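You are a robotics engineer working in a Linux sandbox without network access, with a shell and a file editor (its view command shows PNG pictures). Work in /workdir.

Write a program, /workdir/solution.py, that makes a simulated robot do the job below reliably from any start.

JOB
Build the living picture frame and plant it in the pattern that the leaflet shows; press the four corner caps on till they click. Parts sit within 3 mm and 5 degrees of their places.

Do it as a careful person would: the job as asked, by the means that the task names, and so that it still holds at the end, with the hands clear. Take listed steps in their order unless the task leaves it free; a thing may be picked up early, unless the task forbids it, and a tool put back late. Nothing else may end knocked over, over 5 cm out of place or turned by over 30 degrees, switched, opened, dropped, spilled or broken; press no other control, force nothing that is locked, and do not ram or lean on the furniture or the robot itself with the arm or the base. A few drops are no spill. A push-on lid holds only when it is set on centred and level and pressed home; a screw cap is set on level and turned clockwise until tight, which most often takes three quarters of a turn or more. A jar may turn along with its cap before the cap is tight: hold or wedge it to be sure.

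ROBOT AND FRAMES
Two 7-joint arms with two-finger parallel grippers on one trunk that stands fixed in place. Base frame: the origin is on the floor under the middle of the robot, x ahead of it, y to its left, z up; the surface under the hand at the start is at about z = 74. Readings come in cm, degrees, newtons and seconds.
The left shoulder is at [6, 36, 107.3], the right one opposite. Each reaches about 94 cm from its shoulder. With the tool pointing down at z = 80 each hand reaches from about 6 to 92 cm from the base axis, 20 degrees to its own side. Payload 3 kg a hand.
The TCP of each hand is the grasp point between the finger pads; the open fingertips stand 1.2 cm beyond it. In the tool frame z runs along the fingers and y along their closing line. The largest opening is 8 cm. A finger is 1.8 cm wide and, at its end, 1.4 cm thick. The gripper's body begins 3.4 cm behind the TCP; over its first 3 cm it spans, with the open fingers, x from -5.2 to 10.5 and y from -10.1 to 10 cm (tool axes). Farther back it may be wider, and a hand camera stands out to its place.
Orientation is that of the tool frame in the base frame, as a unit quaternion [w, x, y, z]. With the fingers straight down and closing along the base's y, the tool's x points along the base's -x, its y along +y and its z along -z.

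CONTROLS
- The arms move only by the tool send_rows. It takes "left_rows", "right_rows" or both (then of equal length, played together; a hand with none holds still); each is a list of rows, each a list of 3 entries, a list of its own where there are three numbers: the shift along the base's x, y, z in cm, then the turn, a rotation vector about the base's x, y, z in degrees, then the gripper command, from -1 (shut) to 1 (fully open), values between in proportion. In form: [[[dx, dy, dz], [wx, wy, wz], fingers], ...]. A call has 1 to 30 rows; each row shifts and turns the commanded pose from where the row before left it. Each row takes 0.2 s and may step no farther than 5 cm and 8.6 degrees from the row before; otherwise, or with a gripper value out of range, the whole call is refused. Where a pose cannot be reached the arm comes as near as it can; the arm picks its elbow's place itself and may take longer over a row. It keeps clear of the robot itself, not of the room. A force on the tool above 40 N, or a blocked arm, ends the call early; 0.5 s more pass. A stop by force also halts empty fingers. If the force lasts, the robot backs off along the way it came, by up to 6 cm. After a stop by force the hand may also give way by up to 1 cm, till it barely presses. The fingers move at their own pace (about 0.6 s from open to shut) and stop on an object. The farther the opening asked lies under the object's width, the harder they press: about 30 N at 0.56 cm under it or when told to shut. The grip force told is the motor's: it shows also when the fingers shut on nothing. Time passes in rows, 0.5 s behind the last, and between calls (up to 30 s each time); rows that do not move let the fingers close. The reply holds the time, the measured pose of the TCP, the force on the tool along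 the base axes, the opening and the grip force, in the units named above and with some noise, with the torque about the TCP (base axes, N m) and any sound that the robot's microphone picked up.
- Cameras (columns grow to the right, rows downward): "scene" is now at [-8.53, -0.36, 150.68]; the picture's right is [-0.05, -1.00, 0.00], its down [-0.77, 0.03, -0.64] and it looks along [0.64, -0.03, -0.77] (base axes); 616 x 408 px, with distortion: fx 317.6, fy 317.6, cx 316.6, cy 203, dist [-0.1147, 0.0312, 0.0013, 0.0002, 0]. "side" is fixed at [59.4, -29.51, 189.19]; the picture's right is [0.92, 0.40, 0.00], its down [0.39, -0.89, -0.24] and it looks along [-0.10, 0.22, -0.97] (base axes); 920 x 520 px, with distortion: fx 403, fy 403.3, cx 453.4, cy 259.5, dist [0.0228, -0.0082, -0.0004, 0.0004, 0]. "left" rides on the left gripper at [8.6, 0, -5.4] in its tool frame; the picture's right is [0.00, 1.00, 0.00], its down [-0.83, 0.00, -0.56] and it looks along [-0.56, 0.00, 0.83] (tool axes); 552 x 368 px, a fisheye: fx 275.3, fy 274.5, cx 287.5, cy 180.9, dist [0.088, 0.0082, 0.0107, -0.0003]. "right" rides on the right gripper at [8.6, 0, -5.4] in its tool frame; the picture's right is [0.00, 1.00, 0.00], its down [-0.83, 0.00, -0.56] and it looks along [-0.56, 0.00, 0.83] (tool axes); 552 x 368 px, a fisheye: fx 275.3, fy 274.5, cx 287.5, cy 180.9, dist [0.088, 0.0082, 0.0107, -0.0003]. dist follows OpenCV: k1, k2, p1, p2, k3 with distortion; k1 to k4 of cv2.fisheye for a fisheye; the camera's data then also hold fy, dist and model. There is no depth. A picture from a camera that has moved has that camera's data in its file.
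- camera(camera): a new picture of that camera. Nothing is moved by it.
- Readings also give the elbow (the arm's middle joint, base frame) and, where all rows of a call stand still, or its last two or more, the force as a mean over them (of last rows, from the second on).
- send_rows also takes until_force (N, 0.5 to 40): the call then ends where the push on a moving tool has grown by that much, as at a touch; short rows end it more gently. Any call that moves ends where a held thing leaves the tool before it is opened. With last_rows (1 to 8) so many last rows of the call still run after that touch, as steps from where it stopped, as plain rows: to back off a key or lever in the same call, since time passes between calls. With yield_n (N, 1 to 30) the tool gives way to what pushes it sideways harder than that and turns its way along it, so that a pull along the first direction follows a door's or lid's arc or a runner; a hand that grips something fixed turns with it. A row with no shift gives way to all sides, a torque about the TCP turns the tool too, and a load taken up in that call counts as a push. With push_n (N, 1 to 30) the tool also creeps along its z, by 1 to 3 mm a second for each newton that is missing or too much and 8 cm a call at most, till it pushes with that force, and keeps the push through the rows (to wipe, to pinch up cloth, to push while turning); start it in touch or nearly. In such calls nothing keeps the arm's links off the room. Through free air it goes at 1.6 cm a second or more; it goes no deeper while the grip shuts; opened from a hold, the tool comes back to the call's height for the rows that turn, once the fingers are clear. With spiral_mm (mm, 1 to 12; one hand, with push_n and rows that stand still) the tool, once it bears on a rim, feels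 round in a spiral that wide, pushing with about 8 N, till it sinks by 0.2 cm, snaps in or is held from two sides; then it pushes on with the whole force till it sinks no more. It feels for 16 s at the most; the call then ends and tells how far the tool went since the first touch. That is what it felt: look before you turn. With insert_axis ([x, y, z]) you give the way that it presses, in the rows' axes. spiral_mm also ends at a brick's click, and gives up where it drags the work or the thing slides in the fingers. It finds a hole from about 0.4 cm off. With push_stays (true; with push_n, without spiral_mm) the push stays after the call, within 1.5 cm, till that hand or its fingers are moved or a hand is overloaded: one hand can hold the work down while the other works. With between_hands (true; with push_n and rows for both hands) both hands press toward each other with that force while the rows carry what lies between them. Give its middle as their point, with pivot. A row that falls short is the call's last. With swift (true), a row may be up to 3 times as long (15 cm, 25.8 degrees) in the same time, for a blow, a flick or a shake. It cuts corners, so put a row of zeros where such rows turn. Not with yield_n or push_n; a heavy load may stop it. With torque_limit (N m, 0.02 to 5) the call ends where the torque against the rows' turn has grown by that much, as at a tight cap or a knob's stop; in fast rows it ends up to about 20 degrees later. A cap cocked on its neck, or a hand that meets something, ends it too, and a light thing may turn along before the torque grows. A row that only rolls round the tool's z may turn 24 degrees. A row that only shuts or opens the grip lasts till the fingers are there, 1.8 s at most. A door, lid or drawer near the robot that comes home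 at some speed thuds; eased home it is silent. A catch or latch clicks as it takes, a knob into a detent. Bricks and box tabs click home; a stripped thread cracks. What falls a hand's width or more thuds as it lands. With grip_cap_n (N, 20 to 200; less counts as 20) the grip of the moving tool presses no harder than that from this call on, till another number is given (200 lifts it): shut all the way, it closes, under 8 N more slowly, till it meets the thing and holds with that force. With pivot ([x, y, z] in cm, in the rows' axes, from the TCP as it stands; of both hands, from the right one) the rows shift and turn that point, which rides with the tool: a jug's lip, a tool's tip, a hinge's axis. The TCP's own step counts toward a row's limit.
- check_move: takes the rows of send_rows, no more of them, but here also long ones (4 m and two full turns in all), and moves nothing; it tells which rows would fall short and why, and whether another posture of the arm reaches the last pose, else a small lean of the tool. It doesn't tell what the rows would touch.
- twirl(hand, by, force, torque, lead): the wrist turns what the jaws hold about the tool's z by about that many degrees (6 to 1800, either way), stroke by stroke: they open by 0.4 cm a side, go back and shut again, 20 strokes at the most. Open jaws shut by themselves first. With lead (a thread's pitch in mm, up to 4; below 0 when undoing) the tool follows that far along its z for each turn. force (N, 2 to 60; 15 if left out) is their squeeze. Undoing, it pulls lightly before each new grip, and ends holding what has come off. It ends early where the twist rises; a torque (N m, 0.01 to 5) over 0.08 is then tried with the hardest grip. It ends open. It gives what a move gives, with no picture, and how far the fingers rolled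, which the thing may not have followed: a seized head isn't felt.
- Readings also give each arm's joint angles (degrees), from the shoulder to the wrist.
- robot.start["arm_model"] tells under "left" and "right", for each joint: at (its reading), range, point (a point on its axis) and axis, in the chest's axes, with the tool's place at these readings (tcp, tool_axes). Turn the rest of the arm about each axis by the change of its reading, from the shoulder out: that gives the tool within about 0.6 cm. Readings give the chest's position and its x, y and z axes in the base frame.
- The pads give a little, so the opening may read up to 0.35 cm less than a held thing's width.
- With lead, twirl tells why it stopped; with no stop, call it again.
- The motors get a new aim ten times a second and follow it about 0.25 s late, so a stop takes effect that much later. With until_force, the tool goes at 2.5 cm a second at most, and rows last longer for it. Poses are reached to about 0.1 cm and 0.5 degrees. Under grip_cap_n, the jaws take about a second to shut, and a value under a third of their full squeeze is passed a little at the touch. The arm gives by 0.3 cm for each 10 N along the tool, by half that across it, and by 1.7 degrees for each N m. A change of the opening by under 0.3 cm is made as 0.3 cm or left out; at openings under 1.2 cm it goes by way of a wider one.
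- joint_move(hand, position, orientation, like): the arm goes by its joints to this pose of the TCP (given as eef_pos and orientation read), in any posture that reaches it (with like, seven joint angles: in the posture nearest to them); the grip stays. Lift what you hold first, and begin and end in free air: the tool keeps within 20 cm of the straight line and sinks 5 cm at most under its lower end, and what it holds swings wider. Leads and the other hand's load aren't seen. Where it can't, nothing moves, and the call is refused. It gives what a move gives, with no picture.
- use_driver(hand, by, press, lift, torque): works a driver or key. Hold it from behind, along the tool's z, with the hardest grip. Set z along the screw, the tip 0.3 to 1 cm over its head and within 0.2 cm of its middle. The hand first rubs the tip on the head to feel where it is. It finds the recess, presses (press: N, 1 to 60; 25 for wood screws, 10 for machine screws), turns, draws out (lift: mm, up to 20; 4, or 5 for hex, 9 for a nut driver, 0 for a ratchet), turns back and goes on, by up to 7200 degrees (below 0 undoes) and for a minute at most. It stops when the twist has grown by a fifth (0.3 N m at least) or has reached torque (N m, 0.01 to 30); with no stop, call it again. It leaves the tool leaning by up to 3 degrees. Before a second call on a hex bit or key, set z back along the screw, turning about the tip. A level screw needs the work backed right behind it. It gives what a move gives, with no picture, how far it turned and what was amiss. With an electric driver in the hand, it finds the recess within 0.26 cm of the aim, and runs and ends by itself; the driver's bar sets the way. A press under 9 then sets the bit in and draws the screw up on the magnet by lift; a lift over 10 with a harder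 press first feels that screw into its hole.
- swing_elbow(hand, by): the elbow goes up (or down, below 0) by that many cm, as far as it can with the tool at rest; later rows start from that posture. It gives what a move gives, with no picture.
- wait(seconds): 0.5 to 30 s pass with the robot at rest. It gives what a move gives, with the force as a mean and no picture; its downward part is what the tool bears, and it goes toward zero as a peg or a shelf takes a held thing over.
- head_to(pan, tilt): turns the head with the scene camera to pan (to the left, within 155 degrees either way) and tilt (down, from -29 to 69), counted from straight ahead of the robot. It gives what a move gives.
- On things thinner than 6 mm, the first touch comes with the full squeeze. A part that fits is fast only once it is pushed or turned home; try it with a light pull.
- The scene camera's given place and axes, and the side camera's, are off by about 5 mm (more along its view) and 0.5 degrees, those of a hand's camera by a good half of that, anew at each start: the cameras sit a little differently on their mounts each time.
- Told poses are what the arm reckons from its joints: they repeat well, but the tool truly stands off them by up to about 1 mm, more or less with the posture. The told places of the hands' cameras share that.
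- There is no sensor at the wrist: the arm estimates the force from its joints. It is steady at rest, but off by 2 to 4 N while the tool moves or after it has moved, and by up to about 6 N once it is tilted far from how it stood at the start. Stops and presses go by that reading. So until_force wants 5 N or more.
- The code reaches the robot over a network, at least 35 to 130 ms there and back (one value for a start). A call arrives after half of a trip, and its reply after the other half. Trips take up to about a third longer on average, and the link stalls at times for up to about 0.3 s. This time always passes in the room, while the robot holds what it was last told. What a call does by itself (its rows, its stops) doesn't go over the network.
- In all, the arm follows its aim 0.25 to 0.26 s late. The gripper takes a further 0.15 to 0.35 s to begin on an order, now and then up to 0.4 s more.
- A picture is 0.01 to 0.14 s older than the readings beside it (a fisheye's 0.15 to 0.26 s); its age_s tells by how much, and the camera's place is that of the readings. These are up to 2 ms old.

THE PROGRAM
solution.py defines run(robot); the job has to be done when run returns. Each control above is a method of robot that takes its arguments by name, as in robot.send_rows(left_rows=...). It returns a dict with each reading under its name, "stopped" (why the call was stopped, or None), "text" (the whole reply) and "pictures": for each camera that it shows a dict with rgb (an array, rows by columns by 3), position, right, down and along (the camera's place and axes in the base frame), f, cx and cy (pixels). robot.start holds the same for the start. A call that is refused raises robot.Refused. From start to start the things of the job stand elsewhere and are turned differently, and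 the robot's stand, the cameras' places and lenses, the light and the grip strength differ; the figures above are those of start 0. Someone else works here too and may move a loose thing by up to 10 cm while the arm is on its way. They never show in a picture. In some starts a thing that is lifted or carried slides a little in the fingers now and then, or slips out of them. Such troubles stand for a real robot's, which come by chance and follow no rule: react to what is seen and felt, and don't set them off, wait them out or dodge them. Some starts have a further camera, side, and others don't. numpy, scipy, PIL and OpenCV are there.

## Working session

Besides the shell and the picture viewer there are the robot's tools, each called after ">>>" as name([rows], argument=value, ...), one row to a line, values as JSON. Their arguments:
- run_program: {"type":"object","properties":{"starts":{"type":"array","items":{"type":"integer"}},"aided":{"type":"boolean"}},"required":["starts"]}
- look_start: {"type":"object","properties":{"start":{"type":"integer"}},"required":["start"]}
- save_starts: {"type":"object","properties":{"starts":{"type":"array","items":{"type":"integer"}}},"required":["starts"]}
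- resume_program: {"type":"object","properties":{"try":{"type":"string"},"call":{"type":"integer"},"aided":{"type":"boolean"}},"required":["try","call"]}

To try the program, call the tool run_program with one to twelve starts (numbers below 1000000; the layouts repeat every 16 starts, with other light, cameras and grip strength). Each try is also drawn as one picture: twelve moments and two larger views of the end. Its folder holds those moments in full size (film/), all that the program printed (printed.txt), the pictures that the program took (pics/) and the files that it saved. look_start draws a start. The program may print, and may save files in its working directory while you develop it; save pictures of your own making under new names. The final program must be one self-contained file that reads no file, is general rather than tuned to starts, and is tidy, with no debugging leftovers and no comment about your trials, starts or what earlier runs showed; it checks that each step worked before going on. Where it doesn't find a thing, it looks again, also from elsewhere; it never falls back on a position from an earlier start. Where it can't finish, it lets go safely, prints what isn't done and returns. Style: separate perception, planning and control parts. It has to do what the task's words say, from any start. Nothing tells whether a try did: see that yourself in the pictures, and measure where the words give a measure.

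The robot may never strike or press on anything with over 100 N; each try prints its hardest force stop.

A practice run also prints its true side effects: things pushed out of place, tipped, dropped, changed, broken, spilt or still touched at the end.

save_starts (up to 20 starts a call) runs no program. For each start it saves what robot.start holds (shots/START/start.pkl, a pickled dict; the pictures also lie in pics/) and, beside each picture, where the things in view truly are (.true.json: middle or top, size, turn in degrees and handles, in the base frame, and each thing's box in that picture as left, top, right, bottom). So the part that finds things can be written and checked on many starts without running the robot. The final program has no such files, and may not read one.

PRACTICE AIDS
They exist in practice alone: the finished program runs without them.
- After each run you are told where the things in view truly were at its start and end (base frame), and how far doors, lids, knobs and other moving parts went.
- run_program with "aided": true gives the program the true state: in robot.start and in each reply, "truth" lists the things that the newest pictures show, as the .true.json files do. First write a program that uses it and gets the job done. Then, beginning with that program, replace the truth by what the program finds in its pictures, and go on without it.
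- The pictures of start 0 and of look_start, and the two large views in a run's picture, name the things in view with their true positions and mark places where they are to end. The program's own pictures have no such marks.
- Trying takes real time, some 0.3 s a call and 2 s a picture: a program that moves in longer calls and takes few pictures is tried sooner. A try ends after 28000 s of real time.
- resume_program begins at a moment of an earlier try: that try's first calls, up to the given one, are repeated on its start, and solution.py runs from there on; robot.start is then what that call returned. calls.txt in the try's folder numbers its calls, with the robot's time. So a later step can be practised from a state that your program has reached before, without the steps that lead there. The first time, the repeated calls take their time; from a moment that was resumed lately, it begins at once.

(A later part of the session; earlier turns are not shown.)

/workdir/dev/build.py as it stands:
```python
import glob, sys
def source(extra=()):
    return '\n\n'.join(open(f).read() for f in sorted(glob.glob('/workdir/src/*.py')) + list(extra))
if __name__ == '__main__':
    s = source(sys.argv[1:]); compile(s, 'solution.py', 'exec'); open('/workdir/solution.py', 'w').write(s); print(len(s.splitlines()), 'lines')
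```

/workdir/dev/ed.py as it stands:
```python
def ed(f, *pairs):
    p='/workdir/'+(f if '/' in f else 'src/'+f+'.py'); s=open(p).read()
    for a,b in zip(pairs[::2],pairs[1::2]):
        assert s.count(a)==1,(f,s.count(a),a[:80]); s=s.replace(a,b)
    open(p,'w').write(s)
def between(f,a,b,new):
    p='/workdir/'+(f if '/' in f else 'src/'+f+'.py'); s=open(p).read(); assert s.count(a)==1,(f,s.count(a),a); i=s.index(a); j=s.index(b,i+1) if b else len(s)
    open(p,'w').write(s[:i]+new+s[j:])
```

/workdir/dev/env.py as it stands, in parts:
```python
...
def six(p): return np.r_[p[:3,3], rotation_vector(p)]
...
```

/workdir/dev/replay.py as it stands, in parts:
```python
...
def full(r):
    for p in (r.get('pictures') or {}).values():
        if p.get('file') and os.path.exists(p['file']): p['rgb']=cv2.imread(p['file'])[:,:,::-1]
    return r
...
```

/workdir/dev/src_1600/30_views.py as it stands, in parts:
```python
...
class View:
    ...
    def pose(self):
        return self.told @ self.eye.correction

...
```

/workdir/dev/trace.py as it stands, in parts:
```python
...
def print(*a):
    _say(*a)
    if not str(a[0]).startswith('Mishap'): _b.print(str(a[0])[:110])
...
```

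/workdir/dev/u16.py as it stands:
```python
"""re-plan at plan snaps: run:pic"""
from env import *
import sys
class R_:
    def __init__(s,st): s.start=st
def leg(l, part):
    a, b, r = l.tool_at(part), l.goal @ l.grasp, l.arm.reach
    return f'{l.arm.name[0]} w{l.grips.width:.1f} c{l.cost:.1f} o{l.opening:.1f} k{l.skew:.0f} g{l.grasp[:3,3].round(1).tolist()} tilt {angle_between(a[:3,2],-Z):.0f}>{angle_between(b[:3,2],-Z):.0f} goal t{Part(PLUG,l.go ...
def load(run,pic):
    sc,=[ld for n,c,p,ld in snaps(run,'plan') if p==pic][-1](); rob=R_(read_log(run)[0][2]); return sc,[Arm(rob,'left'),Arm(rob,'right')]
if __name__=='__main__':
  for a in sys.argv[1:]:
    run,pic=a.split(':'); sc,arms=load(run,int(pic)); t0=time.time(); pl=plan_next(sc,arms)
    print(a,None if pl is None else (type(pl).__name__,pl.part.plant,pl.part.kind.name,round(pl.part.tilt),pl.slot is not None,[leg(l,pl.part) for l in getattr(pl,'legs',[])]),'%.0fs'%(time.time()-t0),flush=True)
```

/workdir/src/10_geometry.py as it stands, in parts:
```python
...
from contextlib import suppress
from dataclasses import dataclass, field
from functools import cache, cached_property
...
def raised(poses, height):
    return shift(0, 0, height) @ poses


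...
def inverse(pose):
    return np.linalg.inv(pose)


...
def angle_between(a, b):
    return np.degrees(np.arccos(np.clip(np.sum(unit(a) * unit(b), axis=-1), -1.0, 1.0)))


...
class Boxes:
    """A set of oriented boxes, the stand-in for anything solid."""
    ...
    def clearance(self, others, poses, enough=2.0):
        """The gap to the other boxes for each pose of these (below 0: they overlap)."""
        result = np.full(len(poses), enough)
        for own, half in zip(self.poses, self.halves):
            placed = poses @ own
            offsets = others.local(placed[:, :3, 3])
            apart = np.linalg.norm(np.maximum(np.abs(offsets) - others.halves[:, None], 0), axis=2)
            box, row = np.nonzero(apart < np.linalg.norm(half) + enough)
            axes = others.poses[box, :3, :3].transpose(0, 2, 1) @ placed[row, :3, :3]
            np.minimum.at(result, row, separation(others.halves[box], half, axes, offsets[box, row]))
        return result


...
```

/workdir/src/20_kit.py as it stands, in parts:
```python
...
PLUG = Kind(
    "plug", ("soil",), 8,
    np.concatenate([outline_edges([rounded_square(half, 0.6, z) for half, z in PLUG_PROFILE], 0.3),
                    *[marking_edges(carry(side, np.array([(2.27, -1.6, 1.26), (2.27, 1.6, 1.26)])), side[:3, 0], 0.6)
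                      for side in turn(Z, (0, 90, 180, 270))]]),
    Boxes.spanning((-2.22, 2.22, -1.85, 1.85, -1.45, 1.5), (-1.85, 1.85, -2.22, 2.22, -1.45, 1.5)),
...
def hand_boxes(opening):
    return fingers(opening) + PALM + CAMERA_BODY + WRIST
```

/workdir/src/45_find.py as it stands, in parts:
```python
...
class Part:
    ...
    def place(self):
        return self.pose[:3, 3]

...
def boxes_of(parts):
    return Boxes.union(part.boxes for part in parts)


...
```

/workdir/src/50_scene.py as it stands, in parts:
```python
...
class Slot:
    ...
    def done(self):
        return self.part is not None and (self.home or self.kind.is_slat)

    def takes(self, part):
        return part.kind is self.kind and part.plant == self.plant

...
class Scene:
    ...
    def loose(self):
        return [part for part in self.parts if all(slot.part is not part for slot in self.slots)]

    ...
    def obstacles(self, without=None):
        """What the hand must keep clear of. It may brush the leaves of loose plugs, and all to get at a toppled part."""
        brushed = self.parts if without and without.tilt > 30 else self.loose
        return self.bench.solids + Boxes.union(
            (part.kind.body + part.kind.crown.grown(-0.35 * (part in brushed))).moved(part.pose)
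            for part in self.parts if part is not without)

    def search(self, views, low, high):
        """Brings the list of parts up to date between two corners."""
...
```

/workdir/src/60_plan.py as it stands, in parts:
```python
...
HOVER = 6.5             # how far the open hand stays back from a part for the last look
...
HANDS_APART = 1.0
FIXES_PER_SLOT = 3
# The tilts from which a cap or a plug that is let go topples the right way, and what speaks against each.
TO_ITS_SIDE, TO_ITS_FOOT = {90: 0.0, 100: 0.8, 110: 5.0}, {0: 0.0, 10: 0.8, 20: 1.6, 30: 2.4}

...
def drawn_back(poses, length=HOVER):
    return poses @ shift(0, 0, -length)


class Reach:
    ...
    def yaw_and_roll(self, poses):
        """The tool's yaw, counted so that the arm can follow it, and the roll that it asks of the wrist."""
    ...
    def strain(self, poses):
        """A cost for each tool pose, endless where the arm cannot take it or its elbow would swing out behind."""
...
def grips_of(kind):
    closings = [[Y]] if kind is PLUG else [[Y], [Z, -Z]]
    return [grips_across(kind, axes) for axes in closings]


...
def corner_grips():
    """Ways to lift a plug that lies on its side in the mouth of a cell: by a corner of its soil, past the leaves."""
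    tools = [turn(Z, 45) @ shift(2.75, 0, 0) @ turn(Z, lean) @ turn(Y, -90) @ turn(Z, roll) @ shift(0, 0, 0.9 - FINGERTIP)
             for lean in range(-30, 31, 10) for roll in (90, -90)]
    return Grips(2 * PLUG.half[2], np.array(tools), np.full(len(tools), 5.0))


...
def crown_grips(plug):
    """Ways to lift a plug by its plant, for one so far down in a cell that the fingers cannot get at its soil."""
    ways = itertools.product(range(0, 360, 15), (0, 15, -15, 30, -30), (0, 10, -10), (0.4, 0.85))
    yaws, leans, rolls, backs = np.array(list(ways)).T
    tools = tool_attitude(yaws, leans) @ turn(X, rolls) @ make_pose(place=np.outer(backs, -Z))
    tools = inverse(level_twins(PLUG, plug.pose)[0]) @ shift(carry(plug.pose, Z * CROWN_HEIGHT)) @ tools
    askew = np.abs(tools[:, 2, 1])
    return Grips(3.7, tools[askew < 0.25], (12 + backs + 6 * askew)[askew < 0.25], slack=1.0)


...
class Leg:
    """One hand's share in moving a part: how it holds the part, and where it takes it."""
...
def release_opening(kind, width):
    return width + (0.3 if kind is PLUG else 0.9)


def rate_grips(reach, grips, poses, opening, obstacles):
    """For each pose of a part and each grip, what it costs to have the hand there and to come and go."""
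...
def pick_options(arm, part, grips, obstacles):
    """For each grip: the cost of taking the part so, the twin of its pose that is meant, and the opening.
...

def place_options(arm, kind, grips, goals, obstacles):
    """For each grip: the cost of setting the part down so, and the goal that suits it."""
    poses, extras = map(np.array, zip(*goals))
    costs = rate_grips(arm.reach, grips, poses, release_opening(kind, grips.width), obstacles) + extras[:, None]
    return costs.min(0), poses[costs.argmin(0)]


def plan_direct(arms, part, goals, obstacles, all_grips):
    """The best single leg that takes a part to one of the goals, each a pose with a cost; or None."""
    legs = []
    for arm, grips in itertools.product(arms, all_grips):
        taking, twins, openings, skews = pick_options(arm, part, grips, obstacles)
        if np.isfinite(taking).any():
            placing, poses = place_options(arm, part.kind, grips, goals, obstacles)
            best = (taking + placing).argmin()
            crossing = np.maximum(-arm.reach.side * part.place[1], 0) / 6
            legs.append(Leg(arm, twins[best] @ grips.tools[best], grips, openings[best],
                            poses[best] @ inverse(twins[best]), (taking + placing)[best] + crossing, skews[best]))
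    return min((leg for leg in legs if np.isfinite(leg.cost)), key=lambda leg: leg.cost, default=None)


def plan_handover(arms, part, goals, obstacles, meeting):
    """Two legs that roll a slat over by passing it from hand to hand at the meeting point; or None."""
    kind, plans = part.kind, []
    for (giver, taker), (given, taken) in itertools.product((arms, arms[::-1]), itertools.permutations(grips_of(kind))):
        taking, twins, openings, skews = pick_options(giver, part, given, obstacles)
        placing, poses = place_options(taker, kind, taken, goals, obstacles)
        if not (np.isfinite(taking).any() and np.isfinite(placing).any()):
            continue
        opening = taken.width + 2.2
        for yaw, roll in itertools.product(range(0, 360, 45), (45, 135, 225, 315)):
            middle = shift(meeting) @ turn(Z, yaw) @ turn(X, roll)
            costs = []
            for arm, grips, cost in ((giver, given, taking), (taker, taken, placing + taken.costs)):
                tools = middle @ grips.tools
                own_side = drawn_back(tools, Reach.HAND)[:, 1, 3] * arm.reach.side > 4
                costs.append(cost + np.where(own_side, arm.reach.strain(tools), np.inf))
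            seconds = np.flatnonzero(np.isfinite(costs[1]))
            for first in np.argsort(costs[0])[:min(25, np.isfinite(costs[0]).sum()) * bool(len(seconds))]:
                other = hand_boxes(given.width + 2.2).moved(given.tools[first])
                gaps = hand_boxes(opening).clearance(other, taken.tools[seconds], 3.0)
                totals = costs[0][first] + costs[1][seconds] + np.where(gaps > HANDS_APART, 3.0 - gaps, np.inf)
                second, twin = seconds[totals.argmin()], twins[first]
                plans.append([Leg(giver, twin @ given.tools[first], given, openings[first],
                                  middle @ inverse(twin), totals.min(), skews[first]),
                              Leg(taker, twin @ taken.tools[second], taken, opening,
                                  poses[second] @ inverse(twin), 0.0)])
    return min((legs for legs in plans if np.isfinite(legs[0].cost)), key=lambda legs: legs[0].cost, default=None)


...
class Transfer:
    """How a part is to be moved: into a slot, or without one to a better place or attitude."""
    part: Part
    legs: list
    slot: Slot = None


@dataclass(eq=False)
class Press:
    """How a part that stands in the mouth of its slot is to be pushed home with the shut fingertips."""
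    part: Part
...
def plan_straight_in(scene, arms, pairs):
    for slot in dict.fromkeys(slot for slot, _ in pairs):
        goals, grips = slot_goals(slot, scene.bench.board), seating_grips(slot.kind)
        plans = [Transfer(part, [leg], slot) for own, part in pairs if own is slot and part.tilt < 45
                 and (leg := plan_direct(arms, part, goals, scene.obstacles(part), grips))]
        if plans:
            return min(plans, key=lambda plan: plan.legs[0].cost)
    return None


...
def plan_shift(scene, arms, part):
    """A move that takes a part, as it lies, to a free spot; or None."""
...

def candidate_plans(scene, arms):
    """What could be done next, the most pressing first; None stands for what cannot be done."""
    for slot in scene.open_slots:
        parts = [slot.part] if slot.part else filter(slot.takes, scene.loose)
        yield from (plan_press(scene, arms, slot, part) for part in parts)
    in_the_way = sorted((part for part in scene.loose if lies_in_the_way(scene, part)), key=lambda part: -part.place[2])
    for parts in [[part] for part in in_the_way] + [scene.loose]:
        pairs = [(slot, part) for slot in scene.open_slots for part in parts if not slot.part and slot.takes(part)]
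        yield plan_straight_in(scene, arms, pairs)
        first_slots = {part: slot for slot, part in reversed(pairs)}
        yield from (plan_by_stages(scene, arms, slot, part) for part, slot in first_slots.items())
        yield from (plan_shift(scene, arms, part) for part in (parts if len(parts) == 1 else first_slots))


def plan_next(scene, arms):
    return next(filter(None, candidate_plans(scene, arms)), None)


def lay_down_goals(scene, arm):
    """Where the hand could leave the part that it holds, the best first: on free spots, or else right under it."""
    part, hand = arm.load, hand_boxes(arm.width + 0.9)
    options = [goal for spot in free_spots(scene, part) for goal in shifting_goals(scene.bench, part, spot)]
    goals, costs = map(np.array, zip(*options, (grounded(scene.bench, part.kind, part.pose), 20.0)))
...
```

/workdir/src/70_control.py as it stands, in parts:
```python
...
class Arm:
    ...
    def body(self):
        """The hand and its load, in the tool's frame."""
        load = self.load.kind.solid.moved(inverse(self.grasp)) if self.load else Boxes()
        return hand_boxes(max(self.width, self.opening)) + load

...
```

View /workdir/runs/037_start91/pics/000_scene.png

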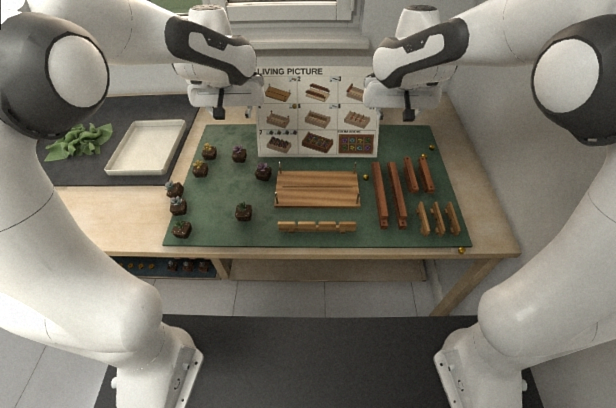

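View /workdir/runs/037_start91/pics/000_side.png

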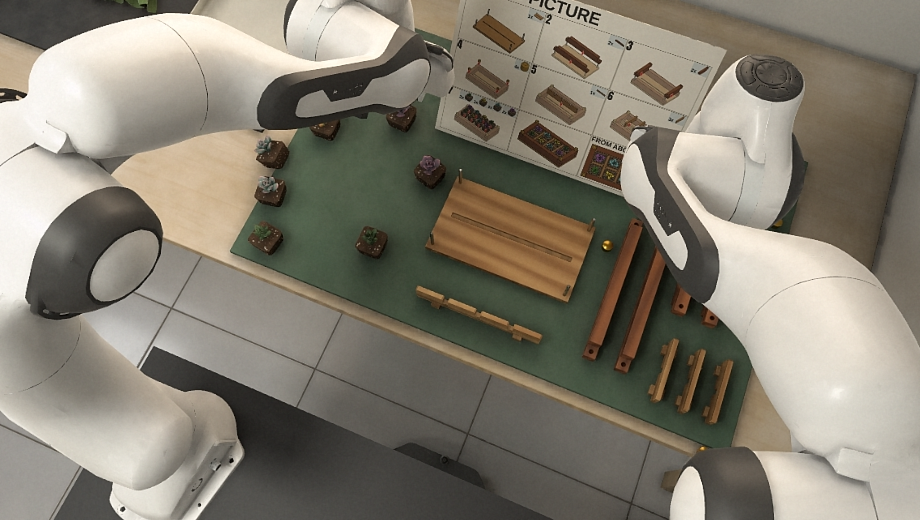

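```bash
cd /workdir; cat dev/ed.py; cp -r src dev/src_1800; grep -h "PLAN" runs/03[0-7]*/trace.txt runs/02[5-9]*/trace.txt | grep -oE "(cap|plug|side|divider) \[.*\] t[0-9]+ -> (None)?|  ?[lr] c[0-9.]+" >/dev/null; python3 - <<'E'
import re,glob,collections
rows=[]
for f in sorted(glob.glob('/workdir/runs/0[23]*/trace.txt')):
    for l in open(f):
        m=re.search(r'PLAN [\d.]+s (.*?) \[(.*?)\] t(\d+) -> (.*?) ([lr]) c([\d.]+)',l)
        if m: rows.append((float(m[6]),f.split('/')[3],l.split(']')[0],m[1],m[2],m[3],m[4][:5],m[5]))
print(len(rows)); 
for r in sorted(rows,reverse=True):
    if r[0]>8.5 and r[1]!='037_start91' and r[1]>='026': print(*r)
E
```

```text
def ed(f, *pairs):
    p='/workdir/'+(f if '/' in f else 'src/'+f+'.py'); s=open(p).read()
    for a,b in zip(pairs[::2],pairs[1::2]):
        assert s.count(a)==1,(f,s.count(a),a[:80]); s=s.replace(a,b)
    open(p,'w').write(s)
def between(f,a,b,new):
    p='/workdir/'+(f if '/' in f else 'src/'+f+'.py'); s=open(p).read(); assert s.count(a)==1,(f,s.count(a),a); i=s.index(a); j=s.index(b,i+1) if b else len(s)
    open(p,'w').write(s[:i]+new+s[j:])
1713
18.3 036_start83 [592 p96 935s blue plug 60.2, 3.9, 78.4 46 None r
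18.1 034_start78 [173 p36 272s short side 65.4, -47.8, 75.0 90 short r
18.0 028_start62 [170 p36 273s short side 65.4, -47.8, 75.0 90 short r
17.6 036_start86 [283 p47 448s cap 49.7, -38.7, 75.6 180 None r
16.9 037_start90 [682 p113 1078s blue plug 49.1, -12.5, 78.5 45 None r
16.8 037_start93 [715 p136 1284s blue plug 55.1, 3.9, 78.7 54 None l
16.7 036_start83 [506 p78 783s blue plug 60.3, 3.9, 78.4 48 None l
16.2 037_start94 [168 p36 272s short side 65.4, -47.7, 75.0 90 short r
15.6 037_start94 [825 p147 1384s gold plug 63.7, -2.2, 79.7 61 None r
14.6 033_start64 [460 p76 733s short divider 39.4, 1.7, 75.8 113 short l
14.2 037_start93 [578 p101 1006s blue plug 55.3, 3.7, 78.3 27 None l
13.9 036_start88 [505 p86 794s blue plug 65.3, 3.3, 78.4 30 None l
13.7 028_start51 [176 p36 266s short side 76.5, -47.4, 75.0 90 short r
13.6 036_start83 [173 p36 281s short side 76.5, -47.4, 75.0 90 short r
13.2 037_start93 [559 p96 952s blue plug 55.2, 3.8, 78.5 22 None l
12.3 033_start72 [464 p81 717s long divider 50.0, 13.4, 75.3 90 long  l
12.0 037_start94 [290 p52 473s cap 93.7, -40.7, 75.7 0 cap a r
11.8 032_start41 [524 p100 878s cap 66.9, -17.9, 75.8 90 None r
11.2 034_start80 [334 p54 522s long divider 53.2, -11.9, 80.4 90 long  l
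10.3 034_start78 [335 p55 534s cap 73.1, -32.4, 75.8 90 None r
10.2 037_start89 [258 p45 423s cap 90.7, -45.9, 74.8 0 None r
10.2 034_start76 [942 p187 1592s gold plug 67.2, 2.3, 81.1 4 None r
10.1 034_start75 [170 p41 273s long side 53.7, -13.5, 77.0 93 long  r
10.1 032_start41 [582 p108 974s cap 90.5, -45.8, 74.7 0 None r
10.1 029_start73 [285 p47 447s cap 90.6, -45.9, 74.8 0 None r
10.1 028_start62 [331 p55 539s cap 73.0, -32.4, 75.8 90 None r
10.0 037_start94 [403 p73 681s cap 72.9, -32.3, 75.8 90 None r
10.0 028_start57 [259 p45 390s cap 90.6, -45.8, 74.8 0 None r
9.9 033_start72 [834 p155 1319s purple plug 45.9, -20.5, 76.3 0 purpl l
9.4 036_start84 [303 p52 477s cap 66.5, -18.7, 75.7 180 None r
9.3 036_start84 [370 p64 606s cap 60.8, -17.3, 75.8 90 None r
9.2 033_start72 [1456 p284 2277s purple plug 45.7, -20.4, 76.2 0 purpl l
9.0 033_start72 [817 p150 1286s purple plug 45.6, -20.4, 76.3 0 purpl l
9.0 033_start72 [343 p63 528s cap 60.4, -18.7, 75.7 90 None r
8.9 034_start76 [760 p136 1218s gold plug 67.2, 2.3, 81.0 1 None r
8.9 032_start41 [499 p95 832s cap 64.5, -19.9, 75.6 180 None r
8.9 032_start41 [1072 p192 1726s green plug 61.2, 4.9, 77.4 66 None l
8.8 034_start74 [886 p161 1358s blue plug 39.7, -8.7, 77.1 85 None l
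8.7 037_start85 [797 p137 1283s gold plug 59.1, 2.4, 80.1 70 None r
8.6 037_start89 [205 p41 343s cap 87.8, -29.4, 75.7 0 cap a r
8.6 034_start76 [764 p137 1236s gold plug 67.2, 2.2, 81.1 2 None r
8.6 029_start73 [209 p41 331s cap 87.8, -29.4, 75.7 0 cap a r
```

```bash
cd /workdir; python3 - <<'E'
import sys; sys.path.insert(0,'dev')
from ed import *
ed('10_geometry','''        result = np.full(len(poses), enough)
''','''        if len(poses) > 400:
            batches = np.array_split(poses, len(poses) // 400 + 1)
            return np.concatenate([self.clearance(others, batch, enough) for batch in batches])
        result = np.full(len(poses), enough)
''')
between('60_plan','def place_options','def plan_handover','''def place_options(arm, kind, grips, goals, obstacles):
    """For each grip: the cost of setting the part down so, and the goal that suits it."""
    poses, extras = map(np.array, zip(*goals))
    costs = rate_grips(arm.reach, grips, poses, release_opening(kind, grips.width), obstacles) + extras[:, None]
    return costs.min(0), poses[costs.argmin(0)]


def plan_direct(arms, part, goals, obstacles, all_grips):
    """The best single leg that takes a part to one of the goals, each a pose with a cost; or None."""
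    leg, least = None, np.inf
    for arm, grips in itertools.product(arms, all_grips):
        taking, twins, openings, skews = pick_options(arm, part, grips, obstacles)
        taking += np.maximum(-arm.reach.side * part.place[1], 0) / 6
        for batch in np.array_split(np.argsort(taking), len(taking) // 30 + 1):
            if len(batch := batch[taking[batch] < least]):
                placing, poses = place_options(arm, part.kind, replace(grips, tools=grips.tools[batch]), goals, obstacles)
                totals = taking[batch] + placing
                if totals.min() < least:
                    least, best, goal = totals.min(), batch[totals.argmin()], poses[totals.argmin()]
                    leg = Leg(arm, twins[best] @ grips.tools[best], grips, openings[best],
                              goal @ inverse(twins[best]), least, skews[best])
    return leg


''')
ed('10_geometry','from dataclasses import dataclass, field','from dataclasses import dataclass, field, replace')
ed('60_plan','''def plan_next(scene, arms):
    return next(filter(None, candidate_plans(scene, arms)), None)
''','''def plan_next(scene, arms):
    """The most pressing thing that can be done. Rather than make a very awkward move, the part is shifted first."""
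    plan = next(filter(None, candidate_plans(scene, arms)), None)
    if isinstance(plan, Transfer) and plan.cost > DETOUR:
        detour = plan_shift(scene, arms, plan.part)
        return detour if detour and detour.cost + DETOUR < plan.cost else plan
    return plan
''','''    legs: list
    slot: Slot = None
''','''    legs: list
    slot: Slot = None

    @property
    def cost(self):
        return np.mean([leg.cost for leg in self.legs])
''','key=lambda plan: plan.legs[0].cost','key=lambda plan: plan.cost',
'FIXES_PER_SLOT = 3\n','FIXES_PER_SLOT = 3\nDETOUR = 9.0            # the cost of moving a part once more\n',
'''        pairs = [(slot, part) for slot in scene.open_slots for part in parts if not slot.part and slot.takes(part)]
''','''        pairs = [(slot, part) for slot in scene.open_slots for part in parts
                 if slot.takes(part) and is_free_for(scene, slot, part)]
''','''def candidate_plans(''','''def is_free_for(scene, slot, part):
    """Whether the slot is empty, and no loose part but this one lies in it or over it."""
    others = boxes_of(other for other in scene.loose if other is not part)
    way_in = np.array([raised(scene.bench.board @ slot.pose, height) for height in (0, slot.kind.entry)])
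    return not slot.part and slot.kind.body.clearance(others, way_in).min() > -1.0


def candidate_plans(''')
E
cd dev; /usr/bin/time -f %MKB python3 u16.py 037_start91:52 037_start93:96 037_start93:101 037_start93:136 037_start93:106 037_start90:113 037_start94:147 037_start94:36 037_start94:52 037_start89:45 036_start86:47 037_start89:160 037_start91:46 037_start91:48
```

```text
bash: /usr/bin/time: No such file or directory
```

```bash
cd /workdir/dev; echo "  import resource; print('MB',resource.getrusage(0).ru_maxrss//1024)" >> u16.py;  python3 u16.py 037_start91:52 037_start93:96 037_start93:101 037_start93:136 037_start93:106 037_start90:113 037_start94:147 037_start94:36 037_start94:52 037_start89:45 036_start86:47 037_start89:160 037_start91:46 037_start91:48
```

```text
037_start91:52 ('Transfer', '', 'cap', 180, False, ['r w1.8 c3.2 o4.0 k0 g[0.0, 0.1, -0.8] tilt 10>10 goal t180']) 8s
037_start93:96 ('Transfer', 'blue', 'plug', 22, False, ['l w3.7 c13.2 o5.9 k0 g[0.1, 0.0, 3.5] tilt 13>10 goal t0']) 6s
037_start93:101 ('Transfer', 'blue', 'plug', 27, False, ['l w3.7 c13.9 o5.9 k0 g[0.1, -0.0, 3.9] tilt 18>9 goal t0']) 5s
037_start93:136 ('Transfer', 'blue', 'plug', 54, False, ['l w3.7 c16.4 o5.9 k0 g[0.7, 0.1, 3.6] tilt 0>36 goal t90']) 2s
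037_start93:106 ('Transfer', 'gold', 'plug', 0, True, ['l w4.5 c0.8 o6.7 k0 g[0.0, 0.0, 1.8] tilt 0>0 goal t0']) 3s
037_start90:113 ('Transfer', 'blue', 'plug', 45, False, ['r w3.7 c16.9 o5.0 k0 g[-0.6, -0.1, 3.7] tilt 0>0 goal t45']) 4s
037_start94:147 ('Transfer', 'gold', 'plug', 61, False, ['r w3.7 c15.6 o5.9 k0 g[-0.2, 0.3, 3.3] tilt 0>0 goal t61']) 3s
037_start94:36 ('Transfer', '', 'short side', 90, True, ['r w4.0 c16.2 o6.2 k0 g[1.0, 1.6, 0.0] tilt 10>46 goal t45', 'l w2.0 c0.0 o4.2 k0 g[-3.9, 0.0, 1.0] tilt 90>20 goal t0']) 4s
037_start94:52 ('Transfer', '', 'cap', 0, True, ['r w1.8 c12.0 o4.0 k0 g[-0.1, -0.1, 1.1] tilt 40>40 goal t0']) 0s
037_start89:45 ('Transfer', '', 'cap', 0, False, ['r w1.8 c10.2 o4.0 k0 g[0.2, 0.0, 1.7] tilt 25>25 goal t0']) 11s
036_start86:47 ('Press', '', 'cap', 0, True, []) 0s
037_start89:160 None 2s
037_start91:46 ('Transfer', '', 'cap', 0, True, ['r w1.8 c1.5 o4.0 k0 g[-0.3, 0.1, 0.8] tilt 0>0 goal t0']) 3s
037_start91:48 ('Transfer', '', 'cap', 0, True, ['r w1.8 c1.3 o4.0 k0 g[-0.0, -0.0, 0.8] tilt 0>0 goal t0']) 2s
MB 170
```

```bash
cd /workdir/dev; cat > u22.py <<'E'
from u16 import *
sc,arms=load('037_start89',160)
print('site',six(sc.bench.site),'mat',sc.bench.mat)
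for p in sc.loose: print(p.kind.name,p.plant,p.place,p.tilt,p.pose[:3,:3])
pl=sc.loose[-1]
obs=sc.obstacles(pl)
arm=arms[0]
for g in list(grips_of(PLUG))+[corner_grips(),crown_grips(pl)]:
    tools=((pl.pose@PLUG.twins)[:,None]@g.tools).reshape(-1,4,4)
    tools=tools[tools[:,2,2]<-.5]
    st=np.max([arm.reach.strain(t) for t in (tools,drawn_back(tools),raised(tools,HOVER))],axis=0)
    ok=np.isfinite(st); print(len(tools),ok.sum())
    if ok.any():
      for name,o in (('all',obs),('noscreen',Boxes(*[np.delete(a,np.flatnonzero(np.abs(obs.halves[:,1]-21)<.01),0) for a in (obs.poses,obs.halves)]))):
        gaps=np.min([hand_boxes(g.width+.7).clearance(o,t[ok],1.) for t in (tools,drawn_back(tools),raised(tools,HOVER))],axis=0); b=gaps.argmax()
        print(name,gaps[b],st[ok][b],arm.reach.yaw_and_roll(tools[ok][b])[0],angle_between(tools[ok][b][:3,2],-Z))
E
python3 u22.py; ls ../runs/037_start89/pics | tail -4; grep -n "INJECT" ../runs/037_start89/trace.txt
```

```text
site [72.06  0.5  76.11 -0.03  0.07  0.11] mat [-21.12  34.62 -44.88  44.88]
plug blue [82.56 15.39 77.03] 84.56634506847828 [[-0.89 -0.04  0.46]
 [ 0.46 -0.09  0.88]
 [ 0.    1.    0.09]]
122 62
all -0.461547807025406 3.004744840712748 -117.46290326531208 15.434700302146728
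noscreen 0.6231996947288612 3.1294208780699724 62.552903448562276 5.436637411322744
20 7
all -1.1150737089969178 8.690694556336037 -29.69773068986622 45.078170137256016
noscreen -1.1150737089969178 8.690694556336037 -29.69773068986622 45.078170137256016
120 40
all -0.04246885210845841 1.5201651186052882 -121.31981879466956 17.963860129831343
noscreen 1.0 2.9779482918334965 61.319818794669516 17.963860129831343
996_left.json
996_left.png
999_left.json
999_left.png
190:[610 p101 1009s] INJECT plug green [-5.07 13.1   9.85]
208:[653 p110 1082s] INJECT off
232:[732 p124 1240s] INJECT plug blue [ 2.61  8.8  10.22]
```

```bash
cd /workdir/dev; python3 - <<'E'
from ed import *
ed('60_plan','(0, 15, -15, 30, -30), (0, 10, -10), (0.4, 0.85))','range(-30, 31, 15), range(-20, 21, 10), (0.4, 0.85))',
'(12 + backs + 6 * askew)[askew < 0.25]','(12 + backs + 6 * askew + np.abs(rolls) / 20)[askew < 0.25]')
E
python3 u16.py 037_start89:160 037_start93:96 037_start90:113; cd ..; python3 dev/build.py dev/trace.py dev/ex12.py; python3 dev/lint.py
```

```text
037_start89:160 ('Transfer', 'blue', 'plug', 85, False, ['l w3.7 c16.2 o5.9 k0 g[0.3, 0.8, 3.2] tilt 20>21 goal t90']) 2s
037_start93:96 ('Transfer', 'blue', 'plug', 22, False, ['l w3.7 c13.5 o5.9 k0 g[0.0, -0.0, 3.5] tilt 15>7 goal t0']) 8s
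037_start90:113 ('Transfer', 'blue', 'plug', 45, False, ['r w3.7 c16.9 o5.0 k0 g[-0.6, -0.1, 3.7] tilt 0>0 goal t45']) 5s
MB 176
2724 lines
unknown attrs set()
unused set()
unused local seat_cap {'slot'}
```

>>> run_program(starts=[89,90,91,95,96,97], aided=true)

```text
start 89: the program ran to its end; ended at 1797 s after 1065 calls; force stops 0; side effects: none; picture: runs/038_start89/film.png
truly, at the start (base frame, cm): long frame side middle [70.0, -19.0, 76.9], turned 0.0 degrees; short frame side middle [76.5, -30.0, 76.9], turned 0.0 degrees; long frame side middle [70.0, -24.5, 76.9], turned 0.0 degrees; short frame side middle [81.6, -45.2, 76.8], turned -120.0 degrees; long divider middle [56.5, 0.5, 76.8], turned -90.0 degrees; short divider middle [59.5, -31.0, 76.6], turned 0.0 degrees; short divider middle [59.5, -35.5, 76.6], turned 0.0 degrees; short divider middle [59.5, -40.0, 76.6], turned 0.0 degrees; purple echeveria plug middle [76.1, 21.4, 77.8], turned -153.0 degrees; blue echeveria plug middle [61.8, 44.2, 77.8], turned -93.0 degrees; golden sedum plug middle [83.3, 32.5, 77.9], turned -89.0 degrees; houseleek plug middle [61.5, 22.4, 77.8], turned -90.0 degrees; houseleek plug middle [53.6, 41.7, 77.8], turned -4.0 degrees; golden sedum plug middle [73.2, 37.8, 77.9], turned -37.0 degrees; blue echeveria plug middle [90.1, 40.5, 77.8], turned -153.0 degrees; purple echeveria plug middle [73.8, 47.7, 77.3], turned 83.0 degrees
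truly, at the end (base frame, cm): long frame side middle [66.0, 0.2, 78.1], turned 90.0 degrees; short frame side middle [72.4, 12.5, 78.1], turned 0.0 degrees; long frame side middle [78.9, 0.3, 78.1], turned 90.0 degrees; short frame side middle [72.5, -12.0, 78.1], turned -180.0 degrees; long divider middle [72.6, 0.1, 77.6], turned -90.0 degrees; short divider middle [72.5, 0.1, 77.8], turned 2.0 degrees; short divider middle [72.5, 6.0, 77.8], turned -180.0 degrees; short divider middle [72.6, -5.6, 77.8], turned 0.0 degrees; purple echeveria plug middle [75.4, 8.9, 79.0], turned -90.0 degrees; blue echeveria plug middle [75.5, 3.1, 79.0], turned -178.0 degrees; golden sedum plug middle [75.4, -2.7, 79.1], turned -180.0 degrees; houseleek plug middle [75.5, -8.5, 79.0], turned 0.0 degrees; houseleek plug middle [69.6, 8.9, 79.0], turned -90.0 degrees; golden sedum plug middle [69.6, 3.1, 79.1], turned 0.0 degrees; blue echeveria plug middle [69.6, -2.8, 79.0], turned -178.0 degrees; purple echeveria plug middle [69.7, -8.5, 79.0], turned 0.0 degrees
The frame is built and planted.

start 90: the program ran to its end; ended at 1441 s after 918 calls; force stops 0; side effects: none; picture: runs/038_start90/film.png
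truly, at the start (base frame, cm): long frame side middle [50.0, -29.0, 76.9], turned 0.0 degrees; short frame side middle [56.5, -40.0, 76.9], turned 0.0 degrees; long frame side middle [50.0, -34.5, 76.9], turned 0.0 degrees; short frame side middle [67.9, -45.7, 76.9], turned -96.0 degrees; long divider middle [36.5, -9.5, 76.8], turned -90.0 degrees; short divider middle [39.5, -41.0, 76.6], turned 0.0 degrees; short divider middle [39.5, -45.5, 76.6], turned 0.0 degrees; short divider middle [39.5, -50.0, 76.6], turned 0.0 degrees; purple echeveria plug middle [34.2, 31.8, 77.8], turned 128.0 degrees; blue echeveria plug middle [41.5, 30.0, 77.8], turned -90.0 degrees; golden sedum plug middle [57.0, 19.8, 77.9], turned 85.0 degrees; houseleek plug middle [57.6, 12.2, 77.8], turned -162.0 degrees; houseleek plug middle [69.6, 30.9, 77.8], turned -97.0 degrees; golden sedum plug middle [52.7, 29.0, 77.9], turned -2.0 degrees; blue echeveria plug middle [70.5, 20.3, 77.8], turned 60.0 degrees; purple echeveria plug middle [63.4, 35.0, 77.8], turned -93.0 degrees
truly, at the end (base frame, cm): long frame side middle [45.5, -9.7, 78.1], turned 90.0 degrees; short frame side middle [52.0, 2.5, 78.1], turned 0.0 degrees; long frame side middle [58.3, -9.8, 78.1], turned 90.0 degrees; short frame side middle [51.8, -22.0, 78.1], turned 180.0 degrees; long divider middle [51.9, -9.8, 77.6], turned -90.0 degrees; short divider middle [51.9, -15.6, 77.8], turned 0.0 degrees; short divider middle [52.0, -4.0, 77.8], turned 0.0 degrees; short divider middle [52.0, -9.8, 77.8], turned -1.0 degrees; purple echeveria plug middle [49.0, -18.4, 79.0], turned -90.0 degrees; blue echeveria plug middle [49.1, -12.7, 79.0], turned -90.0 degrees; golden sedum plug middle [49.1, -6.7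, 79.1], turned 0.0 degrees; houseleek plug middle [49.1, -1.1, 79.0], turned -90.0 degrees; houseleek plug middle [54.8, -18.4, 79.0], turned 180.0 degrees; golden sedum plug middle [54.8, -12.7, 79.1], turned -90.0 degrees; blue echeveria plug middle [54.8, -6.8, 79.0], turned 0.0 degrees; purple echeveria plug middle [54.9, -1.1, 79.0], turned -90.0 degrees
The frame is built and planted.

start 91: the program ran to its end; ended at 2042 s after 1288 calls; force stops 0; side effects: none; picture: runs/038_start91/film.png
truly, at the start (base frame, cm): long frame side middle [55.0, -19.0, 76.9], turned 0.0 degrees; short frame side middle [61.5, -30.0, 76.9], turned 0.0 degrees; long frame side middle [55.0, -24.5, 76.9], turned 0.0 degrees; short frame side middle [61.5, -35.2, 76.9], turned 0.0 degrees; long divider middle [41.5, 0.5, 76.8], turned -90.0 degrees; short divider middle [44.5, -31.0, 76.6], turned 0.0 degrees; short divider middle [44.5, -35.5, 76.6], turned 0.0 degrees; short divider middle [44.5, -40.0, 76.6], turned 0.0 degrees; purple echeveria plug middle [62.9, 18.4, 77.8], turned 163.0 degrees; blue echeveria plug middle [48.5, 43.2, 77.8], turned 100.0 degrees; golden sedum plug middle [73.0, 39.0, 77.9], turned 92.0 degrees; houseleek plug middle [46.5, 22.4, 77.8], turned -90.0 degrees; houseleek plug middle [40.2, 39.8, 77.8], turned -9.0 degrees; golden sedum plug middle [64.5, 40.2, 77.9], turned -178.0 degrees; blue echeveria plug middle [55.4, 47.0, 77.4], turned -177.0 degrees; purple echeveria plug middle [71.6, 27.9, 77.8], turned 176.0 degrees
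truly, at the end (base frame, cm): long frame side middle [50.4, 0.9, 78.1], turned 89.0 degrees; short frame side middle [57.0, 13.1, 78.1], turned -1.0 degrees; long frame side middle [63.2, 0.7, 78.1], turned 89.0 degrees; short frame side middle [56.6, -11.5, 78.1], turned -1.0 degrees; long divider middle [56.8, 0.7, 77.6], turned -91.0 degrees; short divider middle [56.8, 0.8, 77.8], turned 0.0 degrees; short divider middle [56.9, 6.5, 77.8], turned -1.0 degrees; short divider middle [56.7, -5.1, 77.8], turned -1.0 degrees; purple echeveria plug middle [53.8, -7.9, 79.0], turned 179.0 degrees; blue echeveria plug middle [53.9, -2.1, 79.0], turned -91.0 degrees; golden sedum plug middle [54.1, 3.7, 79.1], turned 179.0 degrees; houseleek plug middle [59.6, -8.0, 79.0], turned -91.0 degrees; houseleek plug middle [54.1, 9.5, 79.0], turned 0.0 degrees; golden sedum plug middle [59.7, -2.1, 79.1], turned 88.0 degrees; blue echeveria plug middle [59.8, 3.6, 79.0], turned 0.0 degrees; purple echeveria plug middle [59.8, 9.4, 79.0], turned 89.0 degrees
The frame is built and planted.

start 95: the program ran to its end; ended at 1441 s after 902 calls; force stops 0; side effects: none; picture: runs/038_start95/film.png
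truly, at the start (base frame, cm): long frame side middle [70.0, -29.0, 76.9], turned 0.0 degrees; short frame side middle [88.7, -40.5, 76.9], turned 8.0 degrees; long frame side middle [70.0, -34.5, 76.9], turned 0.0 degrees; short frame side middle [88.3, -54.1, 76.9], turned -94.0 degrees; long divider middle [56.5, -9.5, 76.8], turned -90.0 degrees; short divider middle [59.5, -41.0, 76.6], turned 0.0 degrees; short divider middle [59.5, -45.5, 76.6], turned 0.0 degrees; short divider middle [59.5, -50.0, 76.6], turned 0.0 degrees; purple echeveria plug middle [87.0, 34.6, 77.8], turned -47.0 degrees; blue echeveria plug middle [53.3, 36.8, 77.5], turned 106.0 degrees; golden sedum plug middle [84.4, 20.8, 77.9], turned 0.0 degrees; houseleek plug middle [61.5, 12.4, 77.8], turned -90.0 degrees; houseleek plug middle [70.5, 34.0, 77.8], turned -136.0 degrees; golden sedum plug middle [81.5, 13.0, 77.9], turned 159.0 degrees; blue echeveria plug middle [72.8, 25.6, 77.8], turned 106.0 degrees; purple echeveria plug middle [83.1, 27.5, 77.8], turned 5.0 degrees
truly, at the end (base frame, cm): long frame side middle [65.5, -9.8, 78.1], turned 90.0 degrees; short frame side middle [72.0, 2.5, 78.1], turned 0.0 degrees; long frame side middle [78.4, -9.7, 78.1], turned 90.0 degrees; short frame side middle [72.0, -22.0, 78.1], turned 0.0 degrees; long divider middle [72.1, -9.8, 77.6], turned -90.0 degrees; short divider middle [72.0, -9.8, 77.8], turned 0.0 degrees; short divider middle [72.0, -4.0, 77.8], turned 0.0 degrees; short divider middle [72.0, -15.6, 77.8], turned 0.0 degrees; purple echeveria plug middle [69.2, -18.4, 79.0], turned -90.0 degrees; blue echeveria plug middle [69.1, -12.7, 79.0], turned 90.0 degrees; golden sedum plug middle [69.2, -7.0,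 79.1], turned -89.0 degrees; houseleek plug middle [74.9, -18.5, 79.0], turned 90.0 degrees; houseleek plug middle [69.1, -1.1, 79.0], turned -89.0 degrees; golden sedum plug middle [74.9, -12.7, 79.1], turned -180.0 degrees; blue echeveria plug middle [74.9, -7.0, 79.0], turned -1.0 degrees; purple echeveria plug middle [74.9, -1.1, 79.0], turned 90.0 degrees
The frame is built and planted.

start 96: the program ran to its end; ended at 1370 s after 886 calls; force stops 0; side effects: none; picture: runs/038_start96/film.png
truly, at the start (base frame, cm): long frame side middle [55.0, -24.0, 76.9], turned 0.0 degrees; short frame side middle [75.6, -44.7, 76.9], turned 178.0 degrees; long frame side middle [55.0, -29.5, 76.9], turned 0.0 degrees; short frame side middle [61.5, -40.2, 76.9], turned 0.0 degrees; long divider middle [41.5, -4.5, 76.8], turned -90.0 degrees; short divider middle [44.5, -36.0, 76.6], turned 0.0 degrees; short divider middle [44.5, -40.5, 76.6], turned 0.0 degrees; short divider middle [44.5, -45.0, 76.6], turned 0.0 degrees; purple echeveria plug middle [56.4, 15.6, 77.8], turned 93.0 degrees; blue echeveria plug middle [41.2, 38.5, 77.8], turned 105.0 degrees; golden sedum plug middle [65.8, 14.0, 77.9], turned 136.0 degrees; houseleek plug middle [46.5, 17.4, 77.8], turned -90.0 degrees; houseleek plug middle [48.9, 36.6, 77.8], turned 134.0 degrees; golden sedum plug middle [46.5, 26.2, 77.9], turned -90.0 degrees; blue echeveria plug middle [67.9, 25.2, 77.8], turned -173.0 degrees; purple echeveria plug middle [70.2, 35.8, 77.8], turned 38.0 degrees
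truly, at the end (base frame, cm): long frame side middle [50.5, -4.5, 78.1], turned 90.0 degrees; short frame side middle [56.9, -16.8, 78.1], turned 180.0 degrees; long frame side middle [63.4, -4.6, 78.1], turned 90.0 degrees; short frame side middle [57.0, 7.7, 78.1], turned 0.0 degrees; long divider middle [56.9, -4.5, 77.6], turned -90.0 degrees; short divider middle [57.0, -4.5, 77.8], turned 0.0 degrees; short divider middle [57.0, 1.2, 77.8], turned 1.0 degrees; short divider middle [56.9, -10.4, 77.8], turned 1.0 degrees; purple echeveria plug middle [54.0, -13.1, 79.0], turned 91.0 degrees; blue echeveria plug middle [59.8, -1.8, 79.0], turned 0.0 degrees; golden sedum plug middle [54.0, -1.6, 79.1], turned 2.0 degrees; houseleek plug middle [59.8, -13.3, 79.0], turned -180.0 degrees; houseleek plug middle [54.1, 4.0, 79.0], turned 91.0 degrees; golden sedum plug middle [59.8, -7.5, 79.1], turned -180.0 degrees; blue echeveria plug middle [54.0, -7.4, 79.0], turned -90.0 degrees; purple echeveria plug middle [59.9, 4.1, 79.0], turned 0.0 degrees
The frame is built and planted.

start 97: the program ran to its end; ended at 1367 s after 866 calls; force stops 0; side effects: none; picture: runs/038_start97/film.png
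truly, at the start (base frame, cm): long frame side middle [54.0, -12.5, 76.9], turned 176.0 degrees; short frame side middle [61.5, -25.0, 76.9], turned 0.0 degrees; long frame side middle [55.0, -19.5, 76.9], turned 0.0 degrees; short frame side middle [74.0, -28.7, 76.9], turned 97.0 degrees; long divider middle [41.5, 5.5, 76.8], turned -90.0 degrees; short divider middle [44.5, -26.0, 76.6], turned 0.0 degrees; short divider middle [44.5, -30.5, 76.6], turned 0.0 degrees; short divider middle [44.5, -35.0, 76.6], turned 0.0 degrees; purple echeveria plug middle [51.4, 48.2, 77.8], turned -35.0 degrees; blue echeveria plug middle [39.0, 45.7, 77.8], turned 28.0 degrees; golden sedum plug middle [61.1, 37.4, 77.9], turned 141.0 degrees; houseleek plug middle [46.5, 27.4, 77.8], turned -90.0 degrees; houseleek plug middle [75.0, 36.7, 77.8], turned 94.0 degrees; golden sedum plug middle [67.3, 28.5, 77.9], turned 45.0 degrees; blue echeveria plug middle [72.5, 49.6, 77.8], turned -8.0 degrees; purple echeveria plug middle [59.5, 23.9, 77.8], turned 14.0 degrees
truly, at the end (base frame, cm): long frame side middle [50.7, 5.5, 78.1], turned -90.0 degrees; short frame side middle [57.1, 17.8, 78.1], turned 0.0 degrees; long frame side middle [63.6, 5.6, 78.1], turned 90.0 degrees; short frame side middle [57.3, -6.7, 78.1], turned 0.0 degrees; long divider middle [57.2, 5.6, 77.6], turned -90.0 degrees; short divider middle [57.2, -0.2, 77.8], turned 3.0 degrees; short divider middle [57.2, 5.6, 77.8], turned 0.0 degrees; short divider middle [57.1, 11.4, 77.8], turned -1.0 degrees; purple echeveria plug middle [60.1, 14.2, 79.0], turned -90.0 degrees; blue echeveria plug middle [54.3, 2.7, 79.0], turned 1.0 degrees; golden sedum plug middle [60.1, 2.8, 79.1], turned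 94.0 degrees; houseleek plug middle [60.2, -3.1, 79.0], turned -179.0 degrees; houseleek plug middle [54.4, 14.3, 79.0], turned 180.0 degrees; golden sedum plug middle [54.3, 8.4, 79.1], turned 0.0 degrees; blue echeveria plug middle [60.2, 8.4, 79.0], turned -91.0 degrees; purple echeveria plug middle [54.4, -3.1, 79.0], turned 3.0 degrees
The frame is built and planted.
```

```bash
cd /workdir; python3 dev/judge.py 038; python3 dev/anom.py 038 | cut -c1-220 | head -90; cat dev/judge.py
```

```text
038_start89 1797s long frame 0.10 0.0 0 0|short frame 0.08 0.0 0 0|long div 0.16 0.0 0 2|short div 0.13 0.0 2 0|plug 0.12 0.1 2 0
038_start90 1440s long frame 0.02 0.0 0 0|short frame 0.07 0.0 0 0|long div 0.04 0.0 0 0|short div 0.09 0.0 1 0|plug 0.15 0.1 0 0
038_start91 2042s long frame 0.02 0.0 0 0|short frame 0.12 0.0 0 0|long div 0.08 0.0 0 0|short div 0.08 0.0 1 0|plug 0.16 0.1 1 0
038_start95 1441s long frame 0.11 0.0 0 0|short frame 0.06 0.0 0 0|long div 0.11 0.0 0 4|short div 0.04 0.0 0 1|plug 0.17 0.1 1 0
038_start96 1370s long frame 0.06 0.0 0 0|short frame 0.05 0.0 0 0|long div 0.07 0.0 0 0|short div 0.08 0.0 1 1|plug 0.16 0.1 2 0
038_start97 1367s long frame 0.07 0.0 0 0|short frame 0.07 0.0 0 0|long div 0.05 0.0 0 0|short div 0.05 0.0 3 3|plug 0.21 0.1 4 0
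48 plugs mean [ 0.03 -0.02] sd [0.05 0.07] largest [0.14 0.15 0.15 0.16 0.16 0.17 0.17 0.21]
038_start89 | 313/p53 PLAN 7.7s None; 360/p63 spiral; 397/p68 track [0.4, -0.2, 0.0]; 425/p72 track [0.5, -0.2, 0.0]; 425/p72 M: short divider lies otherwise than planned for.; 430/p73 track [-0.5, 0.2, 0.0]; 430/p73 M: 
038_start90 | 350/p56 spiral; 537/p87 M: dropped on purpose.; 591/p97 examine False; 624/p103 track False 0.08; 624/p103 M: plug is no longer where it was.; 682/p114 M: dropped on purpose.; 698/p118 examine False; 711/p1
038_start91 | 329/p52 spiral; 336/p53 board [-0.44, 0.32, -0.97]; 435/p67 M: dropped on purpose.; 451/p71 examine False; 483/p77 examine False; 526/p84 M: dropped on purpose.; 542/p88 examine False; 547/p89 track False 0
038_start95 | 391/p60 spiral; 397/p61 board [-0.22, -0.15, 0.55]; 441/p67 M: dropped on purpose.; 455/p71 examine False; 488/p77 examine False; 591/p94 M: dropped on purpose.; 606/p98 examine False; 642/p104 examine Fals
038_start96 | 464/p72 M: dropped on purpose.; 478/p76 examine False; 513/p82 examine False; 662/p109 examine False; 732/p121 M: dropped on purpose.; 747/p125 examine False; 760/p127 held [0.1, 0.2, -4.8] 0.67; 776/p130 e
038_start97 | 108/p26 board [0.22, -0.06, 0.4]; 240/p44 M: fingers did not close on cap.; 463/p72 M: dropped on purpose.; 477/p76 examine False; 490/p78 held [0.1, -0.0, -4.1] 0.77; 510/p82 examine False; 579/p94 M: drop
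# usage: judge.py prefix... ; misfit of every part against the frame's own pose (aided runs: last truth; others: results/*.txt)
import sys,re,os; sys.path.insert(0,'/workdir/dev')
import pickle, glob, numpy as np
np.set_printoptions(precision=2, suppress=True, linewidth=200)
def log(run):
    f=open(run+'/log.pkl','rb'); L=[]
    while True:
        try: L.append(pickle.load(f))
        except EOFError: return L
SP={'long frame':([(6.4,0),(-6.4,0)],78.1,(1,.5)),'short frame':([(0,12.2),(0,-12.2)],78.1,(.7,1)),'long div':([(0,0)],77.6,(1,.3)),'short div':([(0,0),(0,5.8),(0,-5.8)],77.8,(.7,.5)),'plug':([(x,y) for x in (2.9,-2.9) for y in (8.7,2.9,-2.9,-8.7)],79.03,(0,0))}
def misfits(T):
    c=np.mean([t['centre'] for t in T if 'frame side' in t['name']],0)[:2]; rows=[]
    for n,(spots,z,w) in SP.items():
        for t in T:
            if n in t['name']:
                p=np.array(t['centre'][:2])-c; s=min(np.array(spots),key=lambda s:np.linalg.norm(p-s)); rows.append((n,t,s,p-s,np.array(w),z))
    J=lambda s:np.array([[1,0,-s[1]],[0,1,s[0]]])
    x=np.linalg.lstsq(np.concatenate([J(s)*w[:,None] for n,t,s,d,w,z in rows]),np.concatenate([d*w for n,t,s,d,w,z in rows]),rcond=None)[0]
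    return [(n,t,s,d-J(s)@x,t['centre'][2]-z,abs((t['yaw']-np.degrees(x[2])+45)%90-45)) for n,t,s,d,w,z in rows]
if __name__=='__main__':
  P=[]
  for run in sorted(sum((glob.glob(f'/workdir/runs/{a}*') for a in sys.argv[1:]),[])):
    L=log(run); T=L[-1][2].get('truth')
    if not T or 'built and planted' not in open(run+'/trace.txt').read(): print(run[14:],'not done'); continue
    M=misfits(T['things'] if isinstance(T,dict) else T); P+=[m[3] for m in M if m[0]=='plug']
    print(run[14:],'%.0fs'%(L[-2][2].get('time',0)),'|'.join(f"{n} "+'%.2f %.1f %.0f %.0f'%tuple(np.abs([(np.linalg.norm(m[3]),m[4],m[5],m[1].get('tilt',0)) for m in M if m[0]==n]).max(0)) for n in SP))
  P=np.array(P); print(len(P),'plugs mean',P.mean(0),'sd',P.std(0),'largest',np.sort(np.linalg.norm(P,axis=1))[-8:])
```

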